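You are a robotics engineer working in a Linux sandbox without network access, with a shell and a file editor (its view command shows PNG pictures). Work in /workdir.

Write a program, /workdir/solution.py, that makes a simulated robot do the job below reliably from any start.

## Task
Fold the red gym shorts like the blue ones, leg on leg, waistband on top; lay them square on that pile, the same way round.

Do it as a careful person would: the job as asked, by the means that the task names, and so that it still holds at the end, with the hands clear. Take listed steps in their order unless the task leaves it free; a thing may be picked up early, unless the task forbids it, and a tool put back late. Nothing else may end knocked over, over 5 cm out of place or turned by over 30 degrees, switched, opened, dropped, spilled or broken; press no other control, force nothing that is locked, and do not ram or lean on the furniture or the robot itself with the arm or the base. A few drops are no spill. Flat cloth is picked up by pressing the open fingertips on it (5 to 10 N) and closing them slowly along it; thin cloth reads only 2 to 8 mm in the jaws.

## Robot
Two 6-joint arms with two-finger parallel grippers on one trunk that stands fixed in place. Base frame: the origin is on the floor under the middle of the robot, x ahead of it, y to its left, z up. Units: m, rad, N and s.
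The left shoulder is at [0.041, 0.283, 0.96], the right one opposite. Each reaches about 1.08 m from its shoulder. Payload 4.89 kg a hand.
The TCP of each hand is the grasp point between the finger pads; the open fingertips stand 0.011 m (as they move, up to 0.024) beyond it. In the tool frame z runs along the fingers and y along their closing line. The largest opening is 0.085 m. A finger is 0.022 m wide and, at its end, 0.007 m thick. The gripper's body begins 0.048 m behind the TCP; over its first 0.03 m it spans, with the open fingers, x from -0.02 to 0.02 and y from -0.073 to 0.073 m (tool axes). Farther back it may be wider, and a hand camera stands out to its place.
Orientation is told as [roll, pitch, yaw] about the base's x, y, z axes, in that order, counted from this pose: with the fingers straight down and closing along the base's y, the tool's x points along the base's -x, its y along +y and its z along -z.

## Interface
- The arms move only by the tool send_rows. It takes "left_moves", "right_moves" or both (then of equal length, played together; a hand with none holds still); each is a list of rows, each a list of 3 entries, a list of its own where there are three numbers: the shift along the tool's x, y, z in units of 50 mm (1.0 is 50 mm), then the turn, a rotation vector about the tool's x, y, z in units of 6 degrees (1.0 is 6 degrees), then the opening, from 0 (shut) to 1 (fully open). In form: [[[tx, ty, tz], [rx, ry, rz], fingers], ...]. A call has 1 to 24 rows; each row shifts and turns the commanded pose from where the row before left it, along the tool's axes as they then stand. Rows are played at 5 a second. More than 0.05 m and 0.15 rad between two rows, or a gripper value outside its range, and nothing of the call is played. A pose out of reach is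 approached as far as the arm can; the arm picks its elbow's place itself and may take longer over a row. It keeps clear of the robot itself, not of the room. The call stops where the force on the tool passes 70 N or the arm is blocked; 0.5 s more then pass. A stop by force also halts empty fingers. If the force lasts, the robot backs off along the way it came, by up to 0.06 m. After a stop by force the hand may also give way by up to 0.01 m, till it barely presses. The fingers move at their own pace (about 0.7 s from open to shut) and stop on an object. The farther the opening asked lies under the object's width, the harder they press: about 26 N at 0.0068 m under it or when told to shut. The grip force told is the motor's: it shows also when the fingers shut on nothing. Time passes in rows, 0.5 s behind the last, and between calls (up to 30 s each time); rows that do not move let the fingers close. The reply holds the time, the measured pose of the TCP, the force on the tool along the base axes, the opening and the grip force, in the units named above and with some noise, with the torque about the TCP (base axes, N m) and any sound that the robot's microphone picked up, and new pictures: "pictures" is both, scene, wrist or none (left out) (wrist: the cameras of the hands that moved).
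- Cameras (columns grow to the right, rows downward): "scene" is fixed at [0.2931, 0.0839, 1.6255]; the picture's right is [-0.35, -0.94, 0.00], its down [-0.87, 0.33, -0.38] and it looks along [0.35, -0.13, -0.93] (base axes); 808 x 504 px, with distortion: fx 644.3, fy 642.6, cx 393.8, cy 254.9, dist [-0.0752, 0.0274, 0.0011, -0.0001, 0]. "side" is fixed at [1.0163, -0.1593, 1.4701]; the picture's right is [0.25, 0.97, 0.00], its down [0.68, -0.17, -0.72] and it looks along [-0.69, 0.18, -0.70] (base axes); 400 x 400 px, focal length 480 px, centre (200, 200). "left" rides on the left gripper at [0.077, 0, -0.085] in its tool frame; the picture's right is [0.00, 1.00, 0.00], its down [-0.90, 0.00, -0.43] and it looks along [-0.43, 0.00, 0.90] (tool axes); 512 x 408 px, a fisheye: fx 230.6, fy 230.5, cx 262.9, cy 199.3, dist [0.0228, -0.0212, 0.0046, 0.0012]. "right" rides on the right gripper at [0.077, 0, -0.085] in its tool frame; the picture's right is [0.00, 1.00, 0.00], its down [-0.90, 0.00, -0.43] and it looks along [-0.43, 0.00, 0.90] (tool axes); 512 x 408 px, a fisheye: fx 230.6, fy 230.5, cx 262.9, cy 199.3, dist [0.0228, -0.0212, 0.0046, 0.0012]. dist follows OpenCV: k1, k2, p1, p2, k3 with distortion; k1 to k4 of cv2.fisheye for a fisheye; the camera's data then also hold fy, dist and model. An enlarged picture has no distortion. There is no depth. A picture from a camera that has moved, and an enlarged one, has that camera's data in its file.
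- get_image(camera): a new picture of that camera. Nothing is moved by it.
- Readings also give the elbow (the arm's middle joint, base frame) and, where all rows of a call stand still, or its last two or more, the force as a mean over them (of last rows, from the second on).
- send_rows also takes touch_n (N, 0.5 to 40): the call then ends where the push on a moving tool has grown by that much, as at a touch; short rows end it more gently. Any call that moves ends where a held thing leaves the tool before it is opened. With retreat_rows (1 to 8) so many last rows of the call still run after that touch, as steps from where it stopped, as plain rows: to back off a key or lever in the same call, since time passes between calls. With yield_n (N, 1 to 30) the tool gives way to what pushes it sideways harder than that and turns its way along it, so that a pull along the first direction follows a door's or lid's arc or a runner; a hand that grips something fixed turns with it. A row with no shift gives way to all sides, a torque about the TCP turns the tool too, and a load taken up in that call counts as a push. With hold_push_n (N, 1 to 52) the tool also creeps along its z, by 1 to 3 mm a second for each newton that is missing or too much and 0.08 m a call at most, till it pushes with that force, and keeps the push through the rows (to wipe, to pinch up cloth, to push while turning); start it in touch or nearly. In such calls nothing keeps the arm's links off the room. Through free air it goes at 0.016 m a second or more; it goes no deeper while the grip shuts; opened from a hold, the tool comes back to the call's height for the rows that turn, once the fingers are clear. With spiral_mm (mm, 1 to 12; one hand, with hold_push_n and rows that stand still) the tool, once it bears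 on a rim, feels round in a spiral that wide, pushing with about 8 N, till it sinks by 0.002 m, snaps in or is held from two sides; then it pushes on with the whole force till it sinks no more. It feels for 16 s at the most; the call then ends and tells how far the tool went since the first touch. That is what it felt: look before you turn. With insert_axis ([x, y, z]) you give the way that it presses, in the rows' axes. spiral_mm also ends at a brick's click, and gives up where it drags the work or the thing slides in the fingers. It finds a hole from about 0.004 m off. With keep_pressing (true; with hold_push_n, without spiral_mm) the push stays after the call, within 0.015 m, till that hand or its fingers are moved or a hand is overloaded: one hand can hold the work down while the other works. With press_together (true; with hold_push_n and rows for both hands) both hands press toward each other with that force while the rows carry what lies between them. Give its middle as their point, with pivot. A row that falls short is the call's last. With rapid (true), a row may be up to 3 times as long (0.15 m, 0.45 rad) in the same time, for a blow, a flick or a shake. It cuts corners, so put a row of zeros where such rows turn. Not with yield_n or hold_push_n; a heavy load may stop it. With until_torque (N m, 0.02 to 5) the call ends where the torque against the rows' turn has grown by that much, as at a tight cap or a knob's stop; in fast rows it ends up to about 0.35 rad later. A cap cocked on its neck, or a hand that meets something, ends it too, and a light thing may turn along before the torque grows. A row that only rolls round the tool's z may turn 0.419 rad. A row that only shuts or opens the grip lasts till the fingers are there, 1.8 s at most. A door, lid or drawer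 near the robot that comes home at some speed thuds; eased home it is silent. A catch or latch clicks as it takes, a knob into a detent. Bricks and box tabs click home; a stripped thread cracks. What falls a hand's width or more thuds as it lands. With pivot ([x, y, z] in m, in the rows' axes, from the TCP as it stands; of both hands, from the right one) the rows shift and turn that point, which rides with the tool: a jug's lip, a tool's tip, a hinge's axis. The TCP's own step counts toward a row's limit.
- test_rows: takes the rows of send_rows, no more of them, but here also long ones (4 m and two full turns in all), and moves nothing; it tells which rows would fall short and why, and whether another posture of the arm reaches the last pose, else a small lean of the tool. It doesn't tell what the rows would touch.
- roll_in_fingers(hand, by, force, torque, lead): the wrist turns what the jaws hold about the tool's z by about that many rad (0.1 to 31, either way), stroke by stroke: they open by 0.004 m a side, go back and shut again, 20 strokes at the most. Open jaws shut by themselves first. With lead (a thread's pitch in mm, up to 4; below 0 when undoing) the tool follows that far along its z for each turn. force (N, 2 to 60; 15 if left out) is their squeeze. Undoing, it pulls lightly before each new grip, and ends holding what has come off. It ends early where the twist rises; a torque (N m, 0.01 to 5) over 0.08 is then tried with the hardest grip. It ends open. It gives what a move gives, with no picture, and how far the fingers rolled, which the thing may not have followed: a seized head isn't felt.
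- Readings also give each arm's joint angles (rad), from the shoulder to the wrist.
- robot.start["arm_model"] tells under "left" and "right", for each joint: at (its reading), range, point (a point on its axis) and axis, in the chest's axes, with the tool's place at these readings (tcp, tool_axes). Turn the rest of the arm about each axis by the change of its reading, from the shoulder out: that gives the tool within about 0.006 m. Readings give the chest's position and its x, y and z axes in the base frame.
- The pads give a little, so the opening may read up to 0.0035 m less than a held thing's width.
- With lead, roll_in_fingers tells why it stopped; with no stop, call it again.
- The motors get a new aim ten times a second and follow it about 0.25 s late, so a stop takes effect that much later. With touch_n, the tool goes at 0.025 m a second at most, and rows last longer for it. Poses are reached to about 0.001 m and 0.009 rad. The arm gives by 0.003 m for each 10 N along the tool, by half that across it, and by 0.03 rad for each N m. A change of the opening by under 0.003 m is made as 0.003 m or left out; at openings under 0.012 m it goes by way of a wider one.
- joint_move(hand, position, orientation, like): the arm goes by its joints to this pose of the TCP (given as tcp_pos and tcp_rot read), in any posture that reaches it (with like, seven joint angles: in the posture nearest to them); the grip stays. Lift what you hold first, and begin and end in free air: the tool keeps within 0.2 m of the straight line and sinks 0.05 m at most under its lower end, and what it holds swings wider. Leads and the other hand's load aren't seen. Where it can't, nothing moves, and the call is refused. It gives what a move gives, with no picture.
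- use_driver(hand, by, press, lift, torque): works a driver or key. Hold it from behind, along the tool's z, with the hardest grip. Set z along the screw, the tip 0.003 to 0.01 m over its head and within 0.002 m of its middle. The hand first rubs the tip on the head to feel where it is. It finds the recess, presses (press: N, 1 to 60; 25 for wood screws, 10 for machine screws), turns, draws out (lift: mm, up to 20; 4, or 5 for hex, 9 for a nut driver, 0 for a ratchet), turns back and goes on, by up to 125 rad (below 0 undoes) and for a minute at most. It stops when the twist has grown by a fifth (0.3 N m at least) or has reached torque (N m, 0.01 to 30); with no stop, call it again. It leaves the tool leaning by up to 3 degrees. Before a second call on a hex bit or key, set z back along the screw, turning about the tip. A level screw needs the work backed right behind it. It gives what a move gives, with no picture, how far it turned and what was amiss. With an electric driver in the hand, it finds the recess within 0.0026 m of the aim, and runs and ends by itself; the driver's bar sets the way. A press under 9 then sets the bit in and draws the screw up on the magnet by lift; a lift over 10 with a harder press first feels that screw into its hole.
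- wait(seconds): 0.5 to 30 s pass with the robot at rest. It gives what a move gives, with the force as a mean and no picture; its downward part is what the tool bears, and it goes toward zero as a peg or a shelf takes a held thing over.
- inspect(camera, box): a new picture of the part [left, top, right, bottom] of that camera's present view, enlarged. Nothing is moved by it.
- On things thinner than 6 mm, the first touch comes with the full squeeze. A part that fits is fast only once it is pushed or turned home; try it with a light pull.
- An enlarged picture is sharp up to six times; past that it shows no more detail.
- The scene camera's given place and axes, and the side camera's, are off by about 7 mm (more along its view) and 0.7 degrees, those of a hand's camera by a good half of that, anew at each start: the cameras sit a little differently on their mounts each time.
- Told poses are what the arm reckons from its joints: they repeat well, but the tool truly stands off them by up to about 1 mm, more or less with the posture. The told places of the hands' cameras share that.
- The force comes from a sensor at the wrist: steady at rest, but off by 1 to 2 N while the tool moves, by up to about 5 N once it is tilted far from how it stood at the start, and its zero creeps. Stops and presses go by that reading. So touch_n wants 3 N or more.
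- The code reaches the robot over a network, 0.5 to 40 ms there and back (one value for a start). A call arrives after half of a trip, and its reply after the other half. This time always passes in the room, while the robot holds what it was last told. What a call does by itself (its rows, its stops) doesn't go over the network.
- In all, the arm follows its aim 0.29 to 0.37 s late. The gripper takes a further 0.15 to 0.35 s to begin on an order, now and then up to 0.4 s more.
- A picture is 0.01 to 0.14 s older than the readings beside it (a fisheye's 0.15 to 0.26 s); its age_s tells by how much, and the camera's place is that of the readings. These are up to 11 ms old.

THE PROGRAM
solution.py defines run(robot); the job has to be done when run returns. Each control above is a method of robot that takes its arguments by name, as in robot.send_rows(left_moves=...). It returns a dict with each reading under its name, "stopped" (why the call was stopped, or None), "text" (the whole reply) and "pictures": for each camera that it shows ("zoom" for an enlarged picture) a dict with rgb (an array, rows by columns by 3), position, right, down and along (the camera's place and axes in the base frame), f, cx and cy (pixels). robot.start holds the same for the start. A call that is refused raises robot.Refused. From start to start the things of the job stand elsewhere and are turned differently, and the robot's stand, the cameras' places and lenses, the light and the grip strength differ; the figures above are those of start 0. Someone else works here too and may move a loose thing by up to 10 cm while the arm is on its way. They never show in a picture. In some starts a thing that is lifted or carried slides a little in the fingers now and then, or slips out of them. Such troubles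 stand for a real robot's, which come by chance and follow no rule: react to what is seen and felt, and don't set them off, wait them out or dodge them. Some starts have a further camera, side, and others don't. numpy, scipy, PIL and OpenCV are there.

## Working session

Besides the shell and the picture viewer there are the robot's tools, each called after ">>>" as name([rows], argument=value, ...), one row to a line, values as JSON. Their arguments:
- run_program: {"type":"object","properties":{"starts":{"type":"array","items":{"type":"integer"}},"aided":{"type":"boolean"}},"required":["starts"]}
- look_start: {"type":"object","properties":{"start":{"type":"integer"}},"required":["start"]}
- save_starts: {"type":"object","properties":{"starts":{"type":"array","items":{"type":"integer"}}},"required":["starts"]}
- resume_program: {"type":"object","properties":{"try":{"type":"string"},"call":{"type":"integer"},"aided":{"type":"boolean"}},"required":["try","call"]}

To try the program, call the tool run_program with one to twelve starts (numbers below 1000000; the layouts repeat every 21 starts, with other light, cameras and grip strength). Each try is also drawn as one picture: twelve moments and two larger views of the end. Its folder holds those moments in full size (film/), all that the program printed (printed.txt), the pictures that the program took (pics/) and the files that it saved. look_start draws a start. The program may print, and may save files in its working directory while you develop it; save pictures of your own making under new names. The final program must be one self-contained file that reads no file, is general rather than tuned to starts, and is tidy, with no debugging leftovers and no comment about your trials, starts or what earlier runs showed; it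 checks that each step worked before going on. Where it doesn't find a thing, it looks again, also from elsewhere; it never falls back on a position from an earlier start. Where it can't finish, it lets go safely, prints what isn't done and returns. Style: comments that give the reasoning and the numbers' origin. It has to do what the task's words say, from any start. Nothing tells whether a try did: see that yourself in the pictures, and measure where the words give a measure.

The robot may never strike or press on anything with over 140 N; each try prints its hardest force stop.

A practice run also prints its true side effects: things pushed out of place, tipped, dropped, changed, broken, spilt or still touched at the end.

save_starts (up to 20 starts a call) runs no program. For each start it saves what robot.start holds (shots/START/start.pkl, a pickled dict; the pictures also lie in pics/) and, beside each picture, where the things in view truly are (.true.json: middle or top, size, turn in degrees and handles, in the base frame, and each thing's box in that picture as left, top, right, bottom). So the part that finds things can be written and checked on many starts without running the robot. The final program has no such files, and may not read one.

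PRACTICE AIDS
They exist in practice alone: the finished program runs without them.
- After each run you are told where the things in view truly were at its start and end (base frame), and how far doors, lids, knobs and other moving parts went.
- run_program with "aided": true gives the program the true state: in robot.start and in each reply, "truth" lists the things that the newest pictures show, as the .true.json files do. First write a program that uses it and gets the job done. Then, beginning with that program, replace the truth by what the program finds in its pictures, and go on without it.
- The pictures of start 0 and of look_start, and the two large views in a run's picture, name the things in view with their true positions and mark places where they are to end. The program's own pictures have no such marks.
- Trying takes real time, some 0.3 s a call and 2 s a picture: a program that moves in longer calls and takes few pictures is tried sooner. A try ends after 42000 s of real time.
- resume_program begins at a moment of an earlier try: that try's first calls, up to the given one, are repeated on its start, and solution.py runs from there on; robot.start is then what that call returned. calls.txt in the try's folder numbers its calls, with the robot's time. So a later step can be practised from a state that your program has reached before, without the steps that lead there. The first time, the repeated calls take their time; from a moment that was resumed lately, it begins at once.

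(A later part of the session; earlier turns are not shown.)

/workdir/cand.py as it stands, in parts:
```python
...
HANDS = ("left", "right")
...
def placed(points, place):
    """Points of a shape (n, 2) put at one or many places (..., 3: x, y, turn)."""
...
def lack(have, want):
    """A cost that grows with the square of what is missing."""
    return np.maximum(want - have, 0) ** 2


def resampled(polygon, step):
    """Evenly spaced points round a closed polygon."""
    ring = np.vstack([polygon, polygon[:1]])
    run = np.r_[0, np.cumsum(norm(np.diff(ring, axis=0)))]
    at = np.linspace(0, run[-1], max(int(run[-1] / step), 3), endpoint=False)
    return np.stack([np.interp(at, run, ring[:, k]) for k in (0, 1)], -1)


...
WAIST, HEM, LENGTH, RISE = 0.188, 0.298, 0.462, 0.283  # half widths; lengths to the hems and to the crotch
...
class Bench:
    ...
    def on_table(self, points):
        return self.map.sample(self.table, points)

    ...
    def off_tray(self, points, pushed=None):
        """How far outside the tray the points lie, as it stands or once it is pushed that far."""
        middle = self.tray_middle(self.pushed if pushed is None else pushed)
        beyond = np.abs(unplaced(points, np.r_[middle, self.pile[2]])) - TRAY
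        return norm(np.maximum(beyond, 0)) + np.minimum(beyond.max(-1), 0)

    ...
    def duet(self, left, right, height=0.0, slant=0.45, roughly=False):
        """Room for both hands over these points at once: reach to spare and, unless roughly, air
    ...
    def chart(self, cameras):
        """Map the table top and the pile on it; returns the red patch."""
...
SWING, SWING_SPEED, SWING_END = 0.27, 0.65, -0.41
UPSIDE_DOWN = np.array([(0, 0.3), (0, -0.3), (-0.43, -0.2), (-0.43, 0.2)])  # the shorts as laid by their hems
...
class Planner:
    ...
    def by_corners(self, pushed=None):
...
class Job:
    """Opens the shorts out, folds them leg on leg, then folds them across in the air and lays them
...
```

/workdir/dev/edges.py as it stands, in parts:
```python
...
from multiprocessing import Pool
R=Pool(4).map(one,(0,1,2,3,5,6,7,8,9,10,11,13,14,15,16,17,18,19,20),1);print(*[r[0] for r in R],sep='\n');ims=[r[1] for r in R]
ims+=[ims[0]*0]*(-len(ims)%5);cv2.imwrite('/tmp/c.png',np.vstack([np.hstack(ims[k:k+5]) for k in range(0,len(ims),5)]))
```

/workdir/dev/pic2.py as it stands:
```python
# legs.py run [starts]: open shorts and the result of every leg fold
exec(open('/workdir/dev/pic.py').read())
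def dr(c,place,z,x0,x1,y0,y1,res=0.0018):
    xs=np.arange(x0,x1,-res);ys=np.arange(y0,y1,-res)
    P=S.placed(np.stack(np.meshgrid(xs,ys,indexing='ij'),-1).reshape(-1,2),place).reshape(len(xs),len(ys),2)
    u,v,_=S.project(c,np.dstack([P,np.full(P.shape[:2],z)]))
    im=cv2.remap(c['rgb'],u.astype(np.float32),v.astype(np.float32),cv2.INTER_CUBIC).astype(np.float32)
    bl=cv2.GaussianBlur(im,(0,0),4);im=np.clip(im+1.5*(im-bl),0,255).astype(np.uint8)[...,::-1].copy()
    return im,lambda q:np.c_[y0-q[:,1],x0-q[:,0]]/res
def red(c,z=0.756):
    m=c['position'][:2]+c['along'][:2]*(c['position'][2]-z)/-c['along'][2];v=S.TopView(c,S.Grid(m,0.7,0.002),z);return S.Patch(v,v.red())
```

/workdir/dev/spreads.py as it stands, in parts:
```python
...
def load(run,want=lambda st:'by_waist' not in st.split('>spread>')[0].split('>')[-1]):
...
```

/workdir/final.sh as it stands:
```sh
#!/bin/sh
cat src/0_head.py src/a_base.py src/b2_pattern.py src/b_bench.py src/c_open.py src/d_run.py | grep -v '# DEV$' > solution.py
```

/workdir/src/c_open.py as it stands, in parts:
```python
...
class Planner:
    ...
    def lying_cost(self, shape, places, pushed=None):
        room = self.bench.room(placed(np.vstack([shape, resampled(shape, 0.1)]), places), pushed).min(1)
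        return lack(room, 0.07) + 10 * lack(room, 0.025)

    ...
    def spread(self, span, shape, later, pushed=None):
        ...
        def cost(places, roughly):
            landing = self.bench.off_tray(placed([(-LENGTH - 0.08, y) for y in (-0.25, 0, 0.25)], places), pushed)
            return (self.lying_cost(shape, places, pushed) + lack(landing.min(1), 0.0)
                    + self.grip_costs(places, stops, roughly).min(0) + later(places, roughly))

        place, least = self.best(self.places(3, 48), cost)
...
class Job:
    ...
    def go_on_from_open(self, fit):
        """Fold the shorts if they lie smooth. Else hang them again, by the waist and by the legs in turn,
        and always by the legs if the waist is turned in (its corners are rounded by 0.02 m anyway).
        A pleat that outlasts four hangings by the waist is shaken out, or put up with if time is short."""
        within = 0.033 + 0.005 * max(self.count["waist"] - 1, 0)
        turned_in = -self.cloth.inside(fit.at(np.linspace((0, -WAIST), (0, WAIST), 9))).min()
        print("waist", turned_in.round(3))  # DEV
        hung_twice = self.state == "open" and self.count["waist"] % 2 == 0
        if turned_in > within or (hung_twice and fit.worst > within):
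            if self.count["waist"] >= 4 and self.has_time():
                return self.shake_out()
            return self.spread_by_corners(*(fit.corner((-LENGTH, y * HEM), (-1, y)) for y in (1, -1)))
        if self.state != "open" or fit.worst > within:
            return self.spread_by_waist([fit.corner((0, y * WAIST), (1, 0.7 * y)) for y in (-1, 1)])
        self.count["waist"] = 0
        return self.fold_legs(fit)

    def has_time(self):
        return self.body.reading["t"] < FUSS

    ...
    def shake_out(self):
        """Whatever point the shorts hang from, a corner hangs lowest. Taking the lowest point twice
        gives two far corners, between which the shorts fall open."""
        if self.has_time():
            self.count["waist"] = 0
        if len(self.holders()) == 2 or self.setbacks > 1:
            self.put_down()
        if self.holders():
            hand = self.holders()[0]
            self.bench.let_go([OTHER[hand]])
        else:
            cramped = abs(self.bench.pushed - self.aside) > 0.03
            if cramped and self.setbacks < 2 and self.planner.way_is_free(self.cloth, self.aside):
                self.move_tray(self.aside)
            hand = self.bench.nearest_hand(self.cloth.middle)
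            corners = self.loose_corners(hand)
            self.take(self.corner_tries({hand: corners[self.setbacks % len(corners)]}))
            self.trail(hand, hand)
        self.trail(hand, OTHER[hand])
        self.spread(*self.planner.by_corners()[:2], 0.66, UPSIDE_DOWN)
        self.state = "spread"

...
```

View /workdir/runs/035_start2205/film.png

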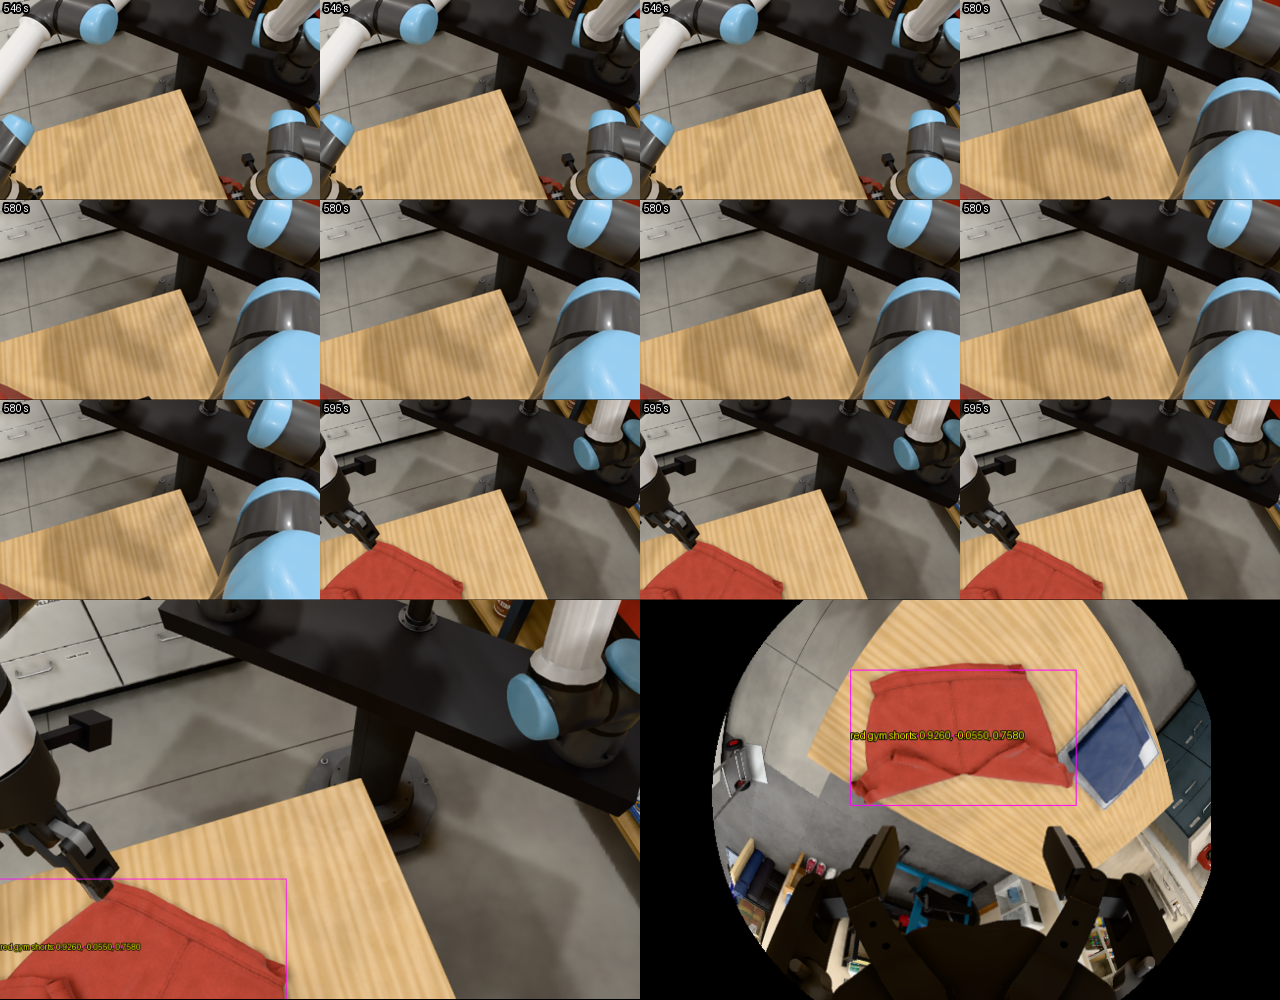

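View /tmp/c.png

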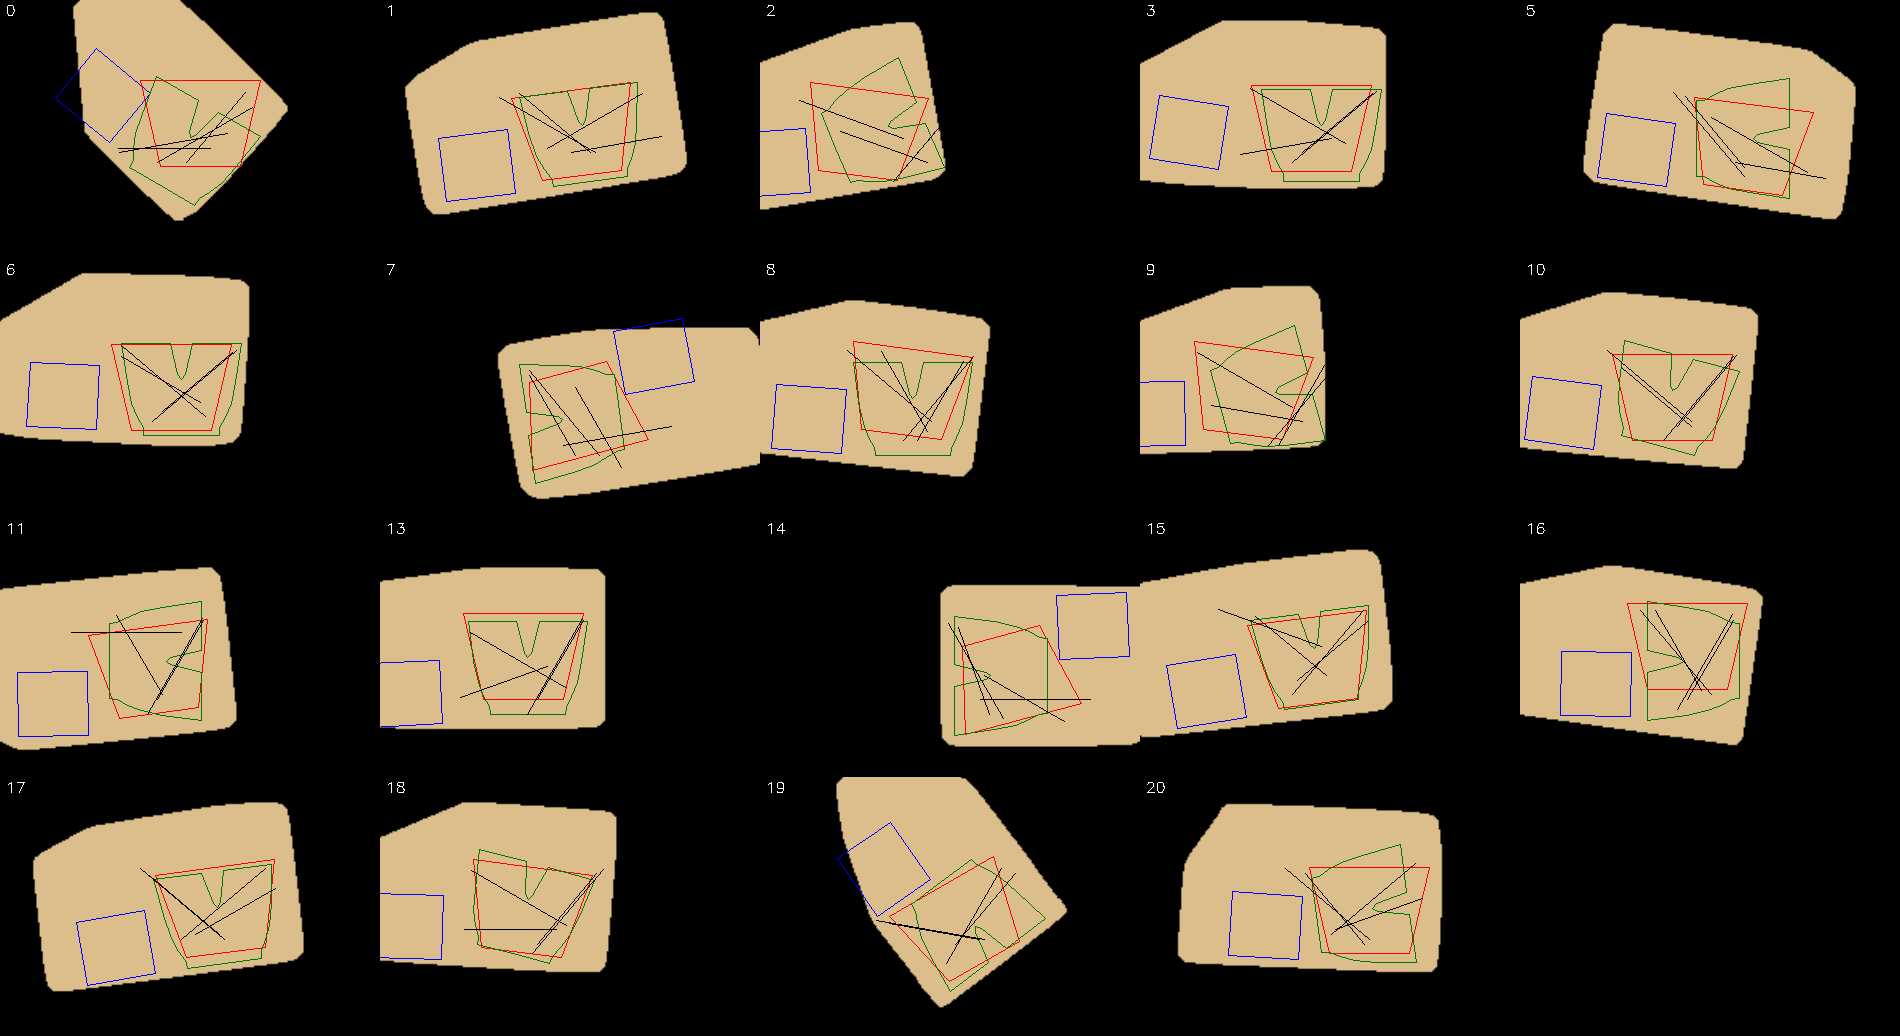

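```bash
cd /workdir; cp final_v5.py solution.py; python - <<'E'
p='src/c_open.py';s=open(p).read()
old='''            landing = self.bench.off_tray(placed([(-LENGTH - 0.08, y) for y in (-0.25, 0, 0.25)], places), pushed)
            return (self.lying_cost(shape, places, pushed) + lack(landing.min(1), 0.0)
'''
new='''            landing = self.bench.off_tray(placed([(-LENGTH - 0.08, y) for y in (-0.25, 0, 0.25)], places), pushed)
            fingers = self.bench.off_tray(placed(ends, places), pushed)  # they end as low as its rim
            return (self.lying_cost(shape, places, pushed) + lack(landing.min(1), 0.0) + 30 * lack(fingers.min(1), 0.03)
'''
assert old in s
open(p,'w').write(s.replace(old,new))
s=open('dev/edges.py').read()
s=s.replace("Pool(4).map(one,(0,1,2,3,5,6,7,8,9,10,11,13,14,15,16,17,18,19,20),1)","Pool(2).map(one,[int(a) for a in sys.argv[2:]] or (0,1,2,3,5,6,7,8,9,10,11,13,14,15,16,17,18,19,20),1)")
open('dev/edges.py','w').write(s)
E
./final.sh; cp solution.py cand.py; cp final_v5.py solution.py; ls shots | tr '\n' ' '; python dev/edges.py cand.py 0 2205 2 7 9 14 16 19
```

```text
0 1 10 100 11 12 121 13 14 15 16 17 18 19 2 2133 2141 2145 2192 2194 2205 3 37 4 5 58 6 7 79 8 9 multiprocessing.pool.RemoteTraceback: 
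"""
Traceback (most recent call last):
  File "/workdir/dev/edges.py", line 6, in one
    f=Fake(i,globals());j=Job(f);b=j.bench;h=b.survey();b.look_at_pile();P=j.planner
  File "/workdir/dev/fake.py", line 8, in __init__
    s.G=G;S=pickle.load(open('/workdir/runs/009_start10/my/start.pkl','rb'));s.start=dict(S);s.m=M[i]
                                                                                                 ~^^^
KeyError: 2205
"""

The above exception was the direct cause of the following exception:

Traceback (most recent call last):
  File "/workdir/dev/edges.py", line 18, in <module>
    R=Pool(2).map(one,[int(a) for a in sys.argv[2:]] or (0,1,2,3,5,6,7,8,9,10,11,13,14,15,16,17,18,19,20),1);print(*[r[0] for r in R],sep='\n');ims=[r[1] for r in R]
KeyError: 2205
```

```bash
cd /workdir; cat > dev/edges0.py <<'E'
import sys,os,glob,json,pickle,re
from PIL import Image
exec(open('/workdir/'+sys.argv[1]).read())
def cam(p):
    c=json.load(open(p[:-4]+'.json'));c={k:(np.array(v) if isinstance(v,list) else v) for k,v in c.items()};c['rgb']=np.array(Image.open(p).convert('RGB'));return c
class R: start=pickle.load(open('/workdir/shots/2205/start.pkl','rb'))
def one(d):
    j=Job(R);b=j.bench;b.top=0.75;ps=sorted(glob.glob(d+'/pics/*.png'))
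    b.chart([cam([p for p in ps if h in p.split('/')[-1]][1]) for h in HANDS]);cm=lambda a:(np.array(a)*100).round().astype(int).tolist()
    place,side,c=j.planner.by_corners();H=placed([(0,.29),(0,-.29)],place)
    return f"{d} {place.round(2)} flank {cm(b.on_table(placed([(x,y) for x in(0,-.15,-.3) for y in(-.32,.32)],place)).min())} hands table {cm(b.on_table(H))} tray {cm(b.off_tray(H))} body {cm(b.on_table(placed(UPSIDE_DOWN,place)).min())} tray {cm(b.off_tray(placed(resampled(UPSIDE_DOWN,.02),place)).min())} reach {cm([b.duet(*[placed((x,side*k*0.29),place)[None] for k in(1,-1)],z,sl)[0] for x,z,sl in((SWING_END,.5,.9),(0,0,.55))])} cost {c:.4f}"
from multiprocessing import Pool
D=[d for d in sorted(glob.glob('runs/0[23]*')) if int(d.split('start')[1])%21==int(sys.argv[2]) and len(glob.glob(d+'/pics/*.png'))>20 and int(d[5:8]) in(21,22,24,25,26,27,28,29,32)]
print(*Pool(2).map(one,D,1),sep='\n')
E
python dev/edges0.py final_v5.py 0; echo; python dev/edges0.py cand.py 0; echo; python dev/edges.py cand.py 0 2 7 9 14 16 19
```

```text
runs/021_start42 [ 0.89 -0.06  5.76] flank -7 hands table [30, 3] tray [5, 56] body 1 tray -1 reach [6, 4] cost 0.0088
runs/022_start1008 [ 0.89 -0.06  5.76] flank -7 hands table [32, 3] tray [6, 58] body 1 tray 0 reach [6, 4] cost 0.0048
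runs/024_start1029 [ 0.89 -0.06  5.76] flank -7 hands table [33, 3] tray [5, 57] body 1 tray 0 reach [6, 4] cost 0.0048
runs/026_start2121 [ 0.89 -0.06  5.76] flank -6 hands table [32, 4] tray [5, 58] body 2 tray 0 reach [6, 4] cost 0.0036
runs/028_start2163 [ 0.89 -0.06  5.76] flank -7 hands table [34, 3] tray [5, 59] body 1 tray 1 reach [6, 4] cost 0.0048
runs/032_start2205 [ 0.89 -0.06  5.76] flank -8 hands table [34, 2] tray [5, 58] body 0 tray 0 reach [6, 4] cost 0.0091

runs/021_start42 [ 0.94 -0.06  5.89] flank -6 hands table [29, 7] tray [5, 55] body 0 tray -2 reach [12, 3] cost 0.0265
runs/022_start1008 [ 1.06 -0.03  0.  ] flank 0 hands table [26, 2] tray [3, 55] body 0 tray -2 reach [32, 3] cost 0.0147
runs/024_start1029 [ 1.06 -0.03  0.  ] flank -1 hands table [27, 1] tray [2, 54] body 0 tray -2 reach [32, 3] cost 0.0190
runs/026_start2121 [ 0.99 -0.06  6.02] flank -3 hands table [29, 10] tray [5, 56] body 0 tray -1 reach [19, 2] cost 0.0165
runs/028_start2163 [ 1.06 -0.03  0.  ] flank 0 hands table [28, 2] tray [3, 55] body 0 tray -2 reach [32, 3] cost 0.0130
runs/032_start2205 [ 1.06 -0.03  0.  ] flank -1 hands table [28, 1] tray [3, 54] body -1 tray -2 reach [32, 3] cost 0.0221

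 0 aside  0.00 flank -1 reach [30, 22, 5] | hands 0 body 0 tray -2 cost 0.0178 | hands 4 body 1 tray 0 cost 0.0071
 2 aside -0.13 flank 1 reach [22, 14, 0] | hands 1 body 2 tray 4 cost 0.0073 | hands 7 body 1 tray 10 cost 0.0364
 7 aside -0.06 flank 3 reach [11, 20, 6] | hands 5 body 7 tray 1 cost 0.0021 | hands 20 body 6 tray 4 cost 0.0017
 9 aside -0.12 flank 4 reach [22, 15, 1] | hands 4 body 5 tray 7 cost 0.0026 | hands 5 body -1 tray 14 cost 0.0263
14 aside -0.08 flank 3 reach [14, 18, 3] | hands 6 body 6 tray 1 cost 0.0023 | hands 18 body 5 tray 6 cost 0.0042
16 aside  0.00 flank 1 reach [27, 22, 6] | hands 6 body 7 tray 3 cost 0.0013 | hands 4 body 4 tray 8 cost 0.0029
19 aside  0.00 flank 2 reach [6, 20, 4] | hands 6 body 4 tray 4 cost 0.0018 | hands 21 body 4 tray 4 cost 0.0067
```

```bash
cd /workdir; python - <<'E'
s=open('src_v8/c_open.py').read()
a='''            if self.count["waist"] >= 4 and self.has_time():
                self.count["waist"] = 0
                return self.shake_out()
'''
assert a in s
s=s.replace(a,'''            if self.count["waist"] >= 4 and self.has_time():
                return self.shake_out()
''')
s=s.replace('''between which the shorts fall open."""
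''','''between which the shorts fall open."""
        if self.has_time():
            self.count["waist"] = 0
''')
open('src/c_open.py','w').write(s)
E
./build.sh e7; dev/all.sh > /tmp/dry.txt; grep -c "lie folded" /tmp/dry.txt; grep -i "going back\|not done\|error\|CLASH" /tmp/dry.txt; ./final.sh; cp solution.py final_v6.py; cp -r src src_v9; diff final_v5.py solution.py; python -m pyflakes solution.py 2>&1 | head
```

```text
19
Going back a step: the fingers did not get hold of the cloth.
363,364c363,366
<         """One layer of the cloth reads 1.7 mm in the shut jaws, and empty jaws read 0."""
<         return self.opening[hand] == 0 and self.width(hand) > 0.0007
---
>         """Even a sliver of the cloth reads 0.8 mm in the shut jaws, and empty jaws read 0. But a stop
>         may halt empty jaws within their least step (3 mm) of that; then they do not squeeze."""
>         squeezing = self.reading[hand + "_grip_force"] > 2
>         return self.opening[hand] == 0 and self.width(hand) > (0.0007 if squeezing else 0.003)
1159d1160
<                 self.count["waist"] = 0
1310a1312,1313
>         if self.has_time():
>             self.count["waist"] = 0
python3.13: No module named pyflakes
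```

>>> run_program(starts=[2217,2218,2219,2220,2221,2222,2223,2224,2225,2226,2233,2235])

```text
start 2217: the program ran to its end; ended at 547 s after 212 calls; force stops 0; side effects: none; picture: runs/036_start2217/film.png
truly, at the start (base frame, m): red gym shorts middle [0.798, -0.404, 0.782], its own corners (two of the hem, then the upper outer ends) [[0.842, -0.411, 0.751], [0.828, -0.288, 0.752], [0.723, -0.289, 0.756], [0.701, -0.418, 0.752]], the middle of its top edge [0.768, -0.33, 0.751], 18% lying open; folded blue shorts middle [0.641, 0.16, 0.778], turned 97.0 degrees; folded blue shorts middle [0.651, 0.163, 0.762], turned 95.0 degrees
truly, at the end (base frame, m): red gym shorts middle [0.673, 0.148, 0.798], its own corners (two of the hem, then the upper outer ends) [[0.603, 0.283, 0.788], [0.571, 0.28, 0.798], [0.53, 0.188, 0.792], [0.527, 0.148, 0.827]], the middle of its top edge [0.567, 0.006, 0.787], 29% lying open
Going back a step: the cloth slipped out of the fingers.
Going back a step: part of the shorts sticks out by 23 mm.
The shorts lie folded on the pile, each edge within 13 mm of the pile's; they reach at most 9 mm past the blue outline.

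start 2218: the program ran to its end; ended at 1536 s after 599 calls; force stops 0; side effects: none; picture: runs/036_start2218/film.png
truly, at the start (base frame, m): red gym shorts middle [0.657, -0.016, 0.782], its own corners (two of the hem, then the upper outer ends) [[0.7, -0.014, 0.751], [0.66, 0.103, 0.751], [0.557, 0.079, 0.756], [0.565, -0.051, 0.752]], the middle of its top edge [0.611, 0.049, 0.751], 19% lying open; folded blue shorts middle [0.586, 0.51, 0.778], turned 93.0 degrees; folded blue shorts middle [0.595, 0.512, 0.762], turned 92.0 degrees; linen tray middle [0.583, 0.507, 0.756], turned 93.0 degrees
truly, at the end (base frame, m): red gym shorts middle [0.604, 0.496, 0.798], its own corners (two of the hem, then the upper outer ends) [[0.528, 0.644, 0.795], [0.548, 0.639, 0.787], [0.472, 0.543, 0.825], [0.472, 0.517, 0.795]], the middle of its top edge [0.454, 0.361, 0.805], 29% lying open; folded blue shorts middle [0.586, 0.513, 0.778], turned 96.0 degrees
Going back a step: part of the shorts sticks out by 16 mm.
Going back a step: the upper leg does not lie smooth.
Going back a step: the cloth slipped out of the fingers.
Going back a step: the shorts do not lie square on the pile.
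Going back a step: the cloth slipped out of the fingers.
The shorts lie folded on the pile, each edge within 12 mm of the pile's; they reach at most 13 mm past the blue outline.

start 2219: the program ran to its end; ended at 591 s after 235 calls; force stops 0; side effects: none; picture: runs/036_start2219/film.png
truly, at the start (base frame, m): red gym shorts middle [0.871, -0.212, 0.782], its own corners (two of the hem, then the upper outer ends) [[0.831, -0.193, 0.751], [0.808, -0.315, 0.751], [0.909, -0.345, 0.756], [0.967, -0.228, 0.752]], the middle of its top edge [0.878, -0.292, 0.751], 18% lying open; folded blue shorts middle [0.9, -0.65, 0.778], turned -86.0 degrees; folded blue shorts middle [0.891, -0.652, 0.762], turned -88.0 degrees; linen tray middle [0.902, -0.647, 0.756], turned -87.0 degrees
truly, at the end (base frame, m): red gym shorts middle [0.883, -0.623, 0.798], its own corners (two of the hem, then the upper outer ends) [[0.974, -0.776, 0.802], [0.913, -0.792, 0.79], [1.026, -0.673, 0.819], [1.025, -0.641, 0.805]], the middle of its top edge [1.018, -0.488, 0.81], 30% lying open
Going back a step: no corner of the shorts is within reach.
Going back a step: no corner of the shorts is within reach.
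Going back a step: the upper leg does not lie smooth.
The shorts lie folded on the pile, each edge within 7 mm of the pile's; they reach at most 13 mm past the blue outline.

start 2220: the program ran to its end; ended at 273 s after 108 calls; force stops 0; side effects: none; picture: runs/036_start2220/film.png
truly, at the start (base frame, m): red gym shorts middle [0.725, -0.165, 0.782], its own corners (two of the hem, then the upper outer ends) [[0.769, -0.165, 0.751], [0.738, -0.045, 0.751], [0.633, -0.062, 0.756], [0.632, -0.193, 0.752]], the middle of its top edge [0.684, -0.096, 0.751], 19% lying open; folded blue shorts middle [0.606, 0.466, 0.778], turned 101.0 degrees; folded blue shorts middle [0.614, 0.468, 0.762], turned 99.0 degrees; linen tray middle [0.604, 0.462, 0.756], turned 100.0 degrees
truly, at the end (base frame, m): red gym shorts middle [0.629, 0.458, 0.799], its own corners (two of the hem, then the upper outer ends) [[0.511, 0.592, 0.798], [0.546, 0.599, 0.788], [0.476, 0.479, 0.822], [0.478, 0.483, 0.799]], the middle of its top edge [0.496, 0.305, 0.793], 30% lying open
The shorts lie folded on the pile, each edge within 10 mm of the pile's; they reach at most 9 mm past the blue outline.

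start 2221: the program ran to its end; ended at 1459 s after 560 calls; force stops 0; side effects: none; picture: runs/036_start2221/film.png
truly, at the start (base frame, m): red gym shorts middle [0.595, -0.047, 0.782], its own corners (two of the hem, then the upper outer ends) [[0.633, -0.068, 0.751], [0.66, 0.053, 0.751], [0.559, 0.086, 0.756], [0.498, -0.029, 0.752]], the middle of its top edge [0.59, 0.032, 0.751], 19% lying open
truly, at the end (base frame, m): red gym shorts middle [0.626, 0.535, 0.799], its own corners (two of the hem, then the upper outer ends) [[0.551, 0.676, 0.792], [0.59, 0.68, 0.787], [0.497, 0.591, 0.805], [0.477, 0.548, 0.795]], the middle of its top edge [0.471, 0.426, 0.803], 30% lying open
Going back a step: the legs do not lie on each other.
Going back a step: part of the shorts sticks out by 17 mm.
Going back a step: the upper leg does not lie smooth.
Going back a step: the legs do not lie on each other.
Going back a step: part of the shorts sticks out by 16 mm.
The shorts lie folded on the pile, each edge within 12 mm of the pile's; they reach at most 13 mm past the blue outline.

start 2222: the program ran to its end; ended at 655 s after 254 calls; force stops 0; side effects: none; picture: runs/036_start2222/film.png
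truly, at the start (base frame, m): red gym shorts middle [0.68, -0.416, 0.782], its own corners (two of the hem, then the upper outer ends) [[0.723, -0.423, 0.751], [0.711, -0.3, 0.752], [0.606, -0.3, 0.756], [0.583, -0.428, 0.752]], the middle of its top edge [0.651, -0.341, 0.751], 19% lying open; folded blue shorts middle [0.625, 0.213, 0.778], turned 101.0 degrees; folded blue shorts middle [0.633, 0.215, 0.762], turned 99.0 degrees; linen tray middle [0.623, 0.209, 0.756], turned 100.0 degrees
truly, at the end (base frame, m): red gym shorts middle [0.639, 0.206, 0.797], its own corners (two of the hem, then the upper outer ends) [[0.553, 0.353, 0.788], [0.571, 0.353, 0.788], [0.505, 0.234, 0.827], [0.484, 0.213, 0.797]], the middle of its top edge [0.506, 0.057, 0.798], 30% lying open
Going back a step: part of the shorts sticks out by 17 mm.
Going back a step: the cloth slipped out of the fingers.
Going back a step: part of the shorts sticks out by 15 mm.
The shorts lie folded on the pile, each edge within 11 mm of the pile's; they reach at most 14 mm past the blue outline.

start 2223: the program ran to its end; ended at 1105 s after 436 calls; force stops 0; side effects: none; picture: runs/036_start2223/film.png
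truly, at the start (base frame, m): red gym shorts middle [0.737, 0.043, 0.782], its own corners (two of the hem, then the upper outer ends) [[0.772, 0.017, 0.751], [0.818, 0.132, 0.751], [0.724, 0.181, 0.756], [0.645, 0.076, 0.752]], the middle of its top edge [0.745, 0.123, 0.751], 19% lying open; folded blue shorts middle [0.701, 0.515, 0.778], turned 90.0 degrees; folded blue shorts middle [0.711, 0.517, 0.762], turned 88.0 degrees; linen tray middle [0.699, 0.512, 0.756], turned 89.0 degrees
truly, at the end (base frame, m): red gym shorts middle [0.72, 0.484, 0.8], its own corners (two of the hem, then the upper outer ends) [[0.683, 0.639, 0.788], [0.649, 0.624, 0.811], [0.6, 0.531, 0.794], [0.572, 0.517, 0.806]], the middle of its top edge [0.576, 0.354, 0.808], 29% lying open
Going back a step: the cloth slipped out of the fingers.
Going back a step: the shorts do not lie square on the pile.
Going back a step: part of the shorts sticks out by 24 mm.
Going back a step: no corner of the shorts is within reach.
The shorts lie folded on the pile, each edge within 7 mm of the pile's; they reach at most 8 mm past the blue outline.

start 2224: the program ran to its end; ended at 413 s after 162 calls; force stops 0; side effects: none; picture: runs/036_start2224/film.png
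truly, at the start (base frame, m): red gym shorts middle [0.613, 0.026, 0.782], its own corners (two of the hem, then the upper outer ends) [[0.62, -0.017, 0.751], [0.732, 0.036, 0.751], [0.697, 0.135, 0.756], [0.568, 0.113, 0.752]], the middle of its top edge [0.673, 0.079, 0.751], 18% lying open
truly, at the end (base frame, m): red gym shorts middle [0.982, 0.31, 0.799], its own corners (two of the hem, then the upper outer ends) [[1.108, 0.381, 0.787], [1.072, 0.457, 0.798], [0.953, 0.442, 0.815], [0.932, 0.455, 0.825]], the middle of its top edge [0.786, 0.361, 0.791], 29% lying open
Going back a step: the cloth slipped out of the fingers.
The shorts lie folded on the pile, each edge within 8 mm of the pile's; they reach at most 11 mm past the blue outline.

start 2225: the program ran to its end; ended at 931 s after 346 calls; force stops 0; side effects: none; picture: runs/036_start2225/film.png
truly, at the start (base frame, m): red gym shorts middle [0.764, -0.35, 0.782], its own corners (two of the hem, then the upper outer ends) [[0.808, -0.345, 0.751], [0.761, -0.23, 0.752], [0.659, -0.261, 0.756], [0.675, -0.39, 0.752]], the middle of its top edge [0.715, -0.287, 0.751], 19% lying open; folded blue shorts middle [0.685, 0.178, 0.778], turned 88.0 degrees
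truly, at the end (base frame, m): red gym shorts middle [0.696, 0.163, 0.8], its own corners (two of the hem, then the upper outer ends) [[0.658, 0.31, 0.787], [0.614, 0.303, 0.809], [0.551, 0.224, 0.794], [0.559, 0.21, 0.817]], the middle of its top edge [0.55, 0.046, 0.797], 29% lying open
Going back a step: the upper leg does not lie smooth.
Going back a step: the cloth slipped out of the fingers.
Going back a step: the cloth slipped out of the fingers.
Going back a step: the cloth slipped out of the fingers.
The shorts lie folded on the pile, each edge within 7 mm of the pile's; they reach at most 13 mm past the blue outline.

start 2226: the program ran to its end; ended at 1684 s after 661 calls; force stops 0; side effects: pile tray tipped; shorts pile tipped; shorts pile tipped; pile tray on the floor; shorts pile on the floor; shorts pile on the floor; picture: runs/036_start2226/film.png
truly, at the start (base frame, m): red gym shorts middle [0.638, 0.086, 0.782], its own corners (two of the hem, then the upper outer ends) [[0.657, 0.047, 0.751], [0.751, 0.127, 0.751], [0.691, 0.214, 0.756], [0.572, 0.159, 0.752]], the middle of its top edge [0.683, 0.153, 0.751], 18% lying open
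truly, at the end (base frame, m): red gym shorts middle [0.858, 0.063, 0.762], its own corners (two of the hem, then the upper outer ends) [[0.801, 0.092, 0.751], [0.819, -0.285, 0.763], [0.673, 0.126, 0.758], [0.901, 0.295, 0.789]], the middle of its top edge [0.743, 0.228, 0.751], 53% lying open
Going back a step: part of the shorts sticks out by 23 mm.
Going back a step: the hands did not get to their goal.
Going back a step: the fingers did not get hold of the cloth.
Going back a step: the fingers did not get hold of the cloth.
Going back a step: the fingers did not get hold of the cloth.
Going back a step: the hands did not get to their goal.
Going back a step: the hands did not get to their goal.
Going back a step: the cloth slipped out of the fingers.
Going back a step: the fingers did not get hold of the cloth.
Going back a step: the hands did not get to their goal.
Going back a step: no corner of the shorts is within reach.
Not done: the red shorts do not lie folded on the pile, as the blue shorts are not to be seen on the table.

start 2233: the program ran to its end; ended at 1735 s after 648 calls; force stops 0; side effects: none; picture: runs/036_start2233/film.png
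truly, at the start (base frame, m): red gym shorts middle [0.818, 0.172, 0.782], its own corners (two of the hem, then the upper outer ends) [[0.777, 0.184, 0.751], [0.773, 0.06, 0.751], [0.878, 0.047, 0.756], [0.916, 0.172, 0.752]], the middle of its top edge [0.839, 0.094, 0.751], 18% lying open
truly, at the end (base frame, m): red gym shorts middle [0.933, -0.376, 0.797], its own corners (two of the hem, then the upper outer ends) [[1.03, -0.491, 0.827], [0.997, -0.506, 0.787], [1.075, -0.392, 0.81], [1.076, -0.374, 0.799]], the middle of its top edge [1.053, -0.229, 0.802], 29% lying open
Going back a step: the shorts do not lie square on the pile.
The shorts lie folded on the pile, each edge within 8 mm of the pile's; they reach at most 13 mm past the blue outline.

start 2235: the program ran to its end; ended at 757 s after 297 calls; force stops 0; side effects: none; picture: runs/036_start2235/film.png
truly, at the start (base frame, m): red gym shorts middle [0.746, 0.246, 0.782], its own corners (two of the hem, then the upper outer ends) [[0.789, 0.237, 0.751], [0.779, 0.361, 0.752], [0.673, 0.363, 0.756], [0.649, 0.234, 0.752]], the middle of its top edge [0.718, 0.32, 0.751], 19% lying open; folded blue shorts middle [0.668, 0.791, 0.778], turned 93.0 degrees; folded blue shorts middle [0.677, 0.797, 0.762], turned 91.0 degrees
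truly, at the end (base frame, m): red gym shorts middle [0.679, 0.764, 0.798], its own corners (two of the hem, then the upper outer ends) [[0.623, 0.925, 0.788], [0.599, 0.904, 0.807], [0.527, 0.8, 0.79], [0.541, 0.786, 0.819]], the middle of its top edge [0.543, 0.619, 0.801], 30% lying open
Going back a step: part of the shorts sticks out by 16 mm.
Going back a step: no corner of the shorts is within reach.
Going back a step: the upper leg does not lie smooth.
The shorts lie folded on the pile, each edge within 15 mm of the pile's; they reach at most 12 mm past the blue outline.
```

```bash
cd /workdir; cat dev/seq.py; ls runs/036_start2226/film; ls runs/036_start2226/pics/*.png | wc -l; python dev/tops2.py 036; cp /tmp/a.png /tmp/tops036.png
```

```text
# seq.py run start first last: every hand picture as a base-frame top view
exec(open('/workdir/dev/pic2.py').read())
run,s,a,b=map(int,sys.argv[1:5]);d=f'runs/{run:03d}_start{s}'
ps=[p for p in sorted(glob.glob(d+'/pics/*.png')) if 'left' in p or 'right' in p];calib(ps);ims=[]
y0=float(sys.argv[5]) if len(sys.argv)>5 else 1.0
for p in ps:
    k=int(p.split('/')[-1].split('_')[0])
    if a<=k<=b:
        im,_=dr(cam(p),np.zeros(3),0.756,1.3,0.25,y0,y0-1.4,0.006);cv2.putText(im,p.split('/')[-1][:5],(2,14),0,0.5,(0,255,0),2);ims.append(im)
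k=6
ims+=[ims[0]*0]*(-len(ims)%k)
cv2.imwrite('/tmp/a.png',np.vstack([np.hstack(ims[i:i+k]) for i in range(0,len(ims),k)]))
00_0s.png
01_61s.png
02_105s.png
03_174s.png
04_245s.png
05_387s.png
06_552s.png
07_816s.png
08_959s.png
09_1186s.png
10_1388s.png
11_1684s.png
107
{'left': array([ 4.1, -1.8,  0. ]), 'right': array([4.2, 1.3, 0. ])}
2217 s/233_left.png s/244_left.png 2 beyond fold,y-,waist,y+ [ 7. -1. -2.  9.] max out 9, max in 14
   >> 2217 shift [-5.  2.] turn -0.5 deg size [5. 8.] own-shape stick-out 12 at [-61. 259.] | past blue 9 at [-61. 251.]
{'left': array([-4.2,  0.8,  0. ]), 'right': array([-1.7,  0.9,  0. ])}
2218 s/647_left.png s/658_left.png 2 beyond fold,y-,waist,y+ [ 7.  0. 14. -1.] max out 13, max in 9
   >> 2218 shift [-2. -1.] turn 3.1 deg size [21. -1.] own-shape stick-out 10 at [18. 27.] | past blue 13 at [18. 19.]
{'left': array([ 4.3, -1.6,  0. ]), 'right': array([-2.3, -0.4,  0. ])}
2219 /253_right.png /268_right.png 3 beyond fold,y-,waist,y+ [10.  1. 11.  9.] max out 13, max in 2
   >> 2219 shift [-0. -2.] turn -0.8 deg size [21. 10.] own-shape stick-out 14 at [-65. 292.] | past blue 13 at [-57. 283.]
{'left': array([-0.4, -3.6,  0. ]), 'right': array([6.7, 4.3, 0. ])}
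2220 s/123_left.png s/136_left.png 2 beyond fold,y-,waist,y+ [10.  1.  9.  5.] max out 10, max in 7
   >> 2220 shift [-1. -2.] turn 0.5 deg size [19.  6.] own-shape stick-out 10 at [-64. 278.] | past blue 10 at [-274.   84.]
{'left': array([2.4, 3.6, 0. ]), 'right': array([1.2, 1.3, 0. ])}
2221 s/598_left.png s/610_left.png 3 beyond fold,y-,waist,y+ [ 7. -1. 13. 11.] max out 12, max in 20
   >> 2221 shift [-1.  5.] turn 0.1 deg size [20. 10.] own-shape stick-out 13 at [14. 28.] | past blue 12 at [14. 28.]
{'left': array([4.9, 1.6, 0. ]), 'right': array([8.5, 0.4, 0. ])}
2222 s/279_left.png s/289_left.png 2 beyond fold,y-,waist,y+ [ 6. 10. 15.  2.] max out 15, max in 10
   >> 2222 shift [ 2. -5.] turn 2.0 deg size [21. 12.] own-shape stick-out 12 at [ 12. 173.] | past blue 15 at [17. 25.]
{'left': array([-0.5,  3.3,  0. ]), 'right': array([1.8, 0.6, 0. ])}
2223 s/470_left.png s/481_left.png 3 beyond fold,y-,waist,y+ [ 6.  2. -1.  9.] max out 8, max in 14
   >> 2223 shift [-2.  0.] turn -1.6 deg size [ 5. 11.] own-shape stick-out 10 at [-243.  -10.] | past blue 8 at [-20. -11.]
{'left': array([ 2.9, -0.3,  0. ]), 'right': array([-0.7,  3.2,  0. ])}
2224 s/185_left.png s/197_left.png 1 beyond fold,y-,waist,y+ [8. 2. 4. 2.] max out 12, max in 17
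   >> 2224 shift [-3.  3.] turn -0.3 deg size [13.  5.] own-shape stick-out 12 at [  8. 176.] | past blue 12 at [-275.  273.]
{'left': array([3.6, 0.3, 0. ]), 'right': array([0.9, 5.6, 0. ])}
2225 s/381_left.png s/393_left.png 2 beyond fold,y-,waist,y+ [ 1. -2.  3.  5.] max out 14, max in 15
   >> 2225 shift [2. 2.] turn -1.0 deg size [4. 3.] own-shape stick-out 10 at [-52. 211.] | past blue 14 at [-52. 219.]
{'left': array([ 3.8, -0.1,  0. ]), 'right': array([-5.1,  5.3,  0. ])}Traceback (most recent call last):
  File "/workdir/dev/tops2.py", line 45, in <module>
    c2,r,p2=[x for x in reds if S.norm(x[1].middle-b.middle)<0.05][-1];im,px=draw(c2,place,side,0.798);cv2.polylines(im,[np.int32(px(bo)*16)],True,(255,255,0),1,cv2.LINE_AA,4);out.append(im)
            ~~~~~~~~~~~~~~~~~~~~~~~~~~~~~~~~~~~~~~~~~~~~~~~~~~~~~~^^^^
IndexError: list index out of range
```

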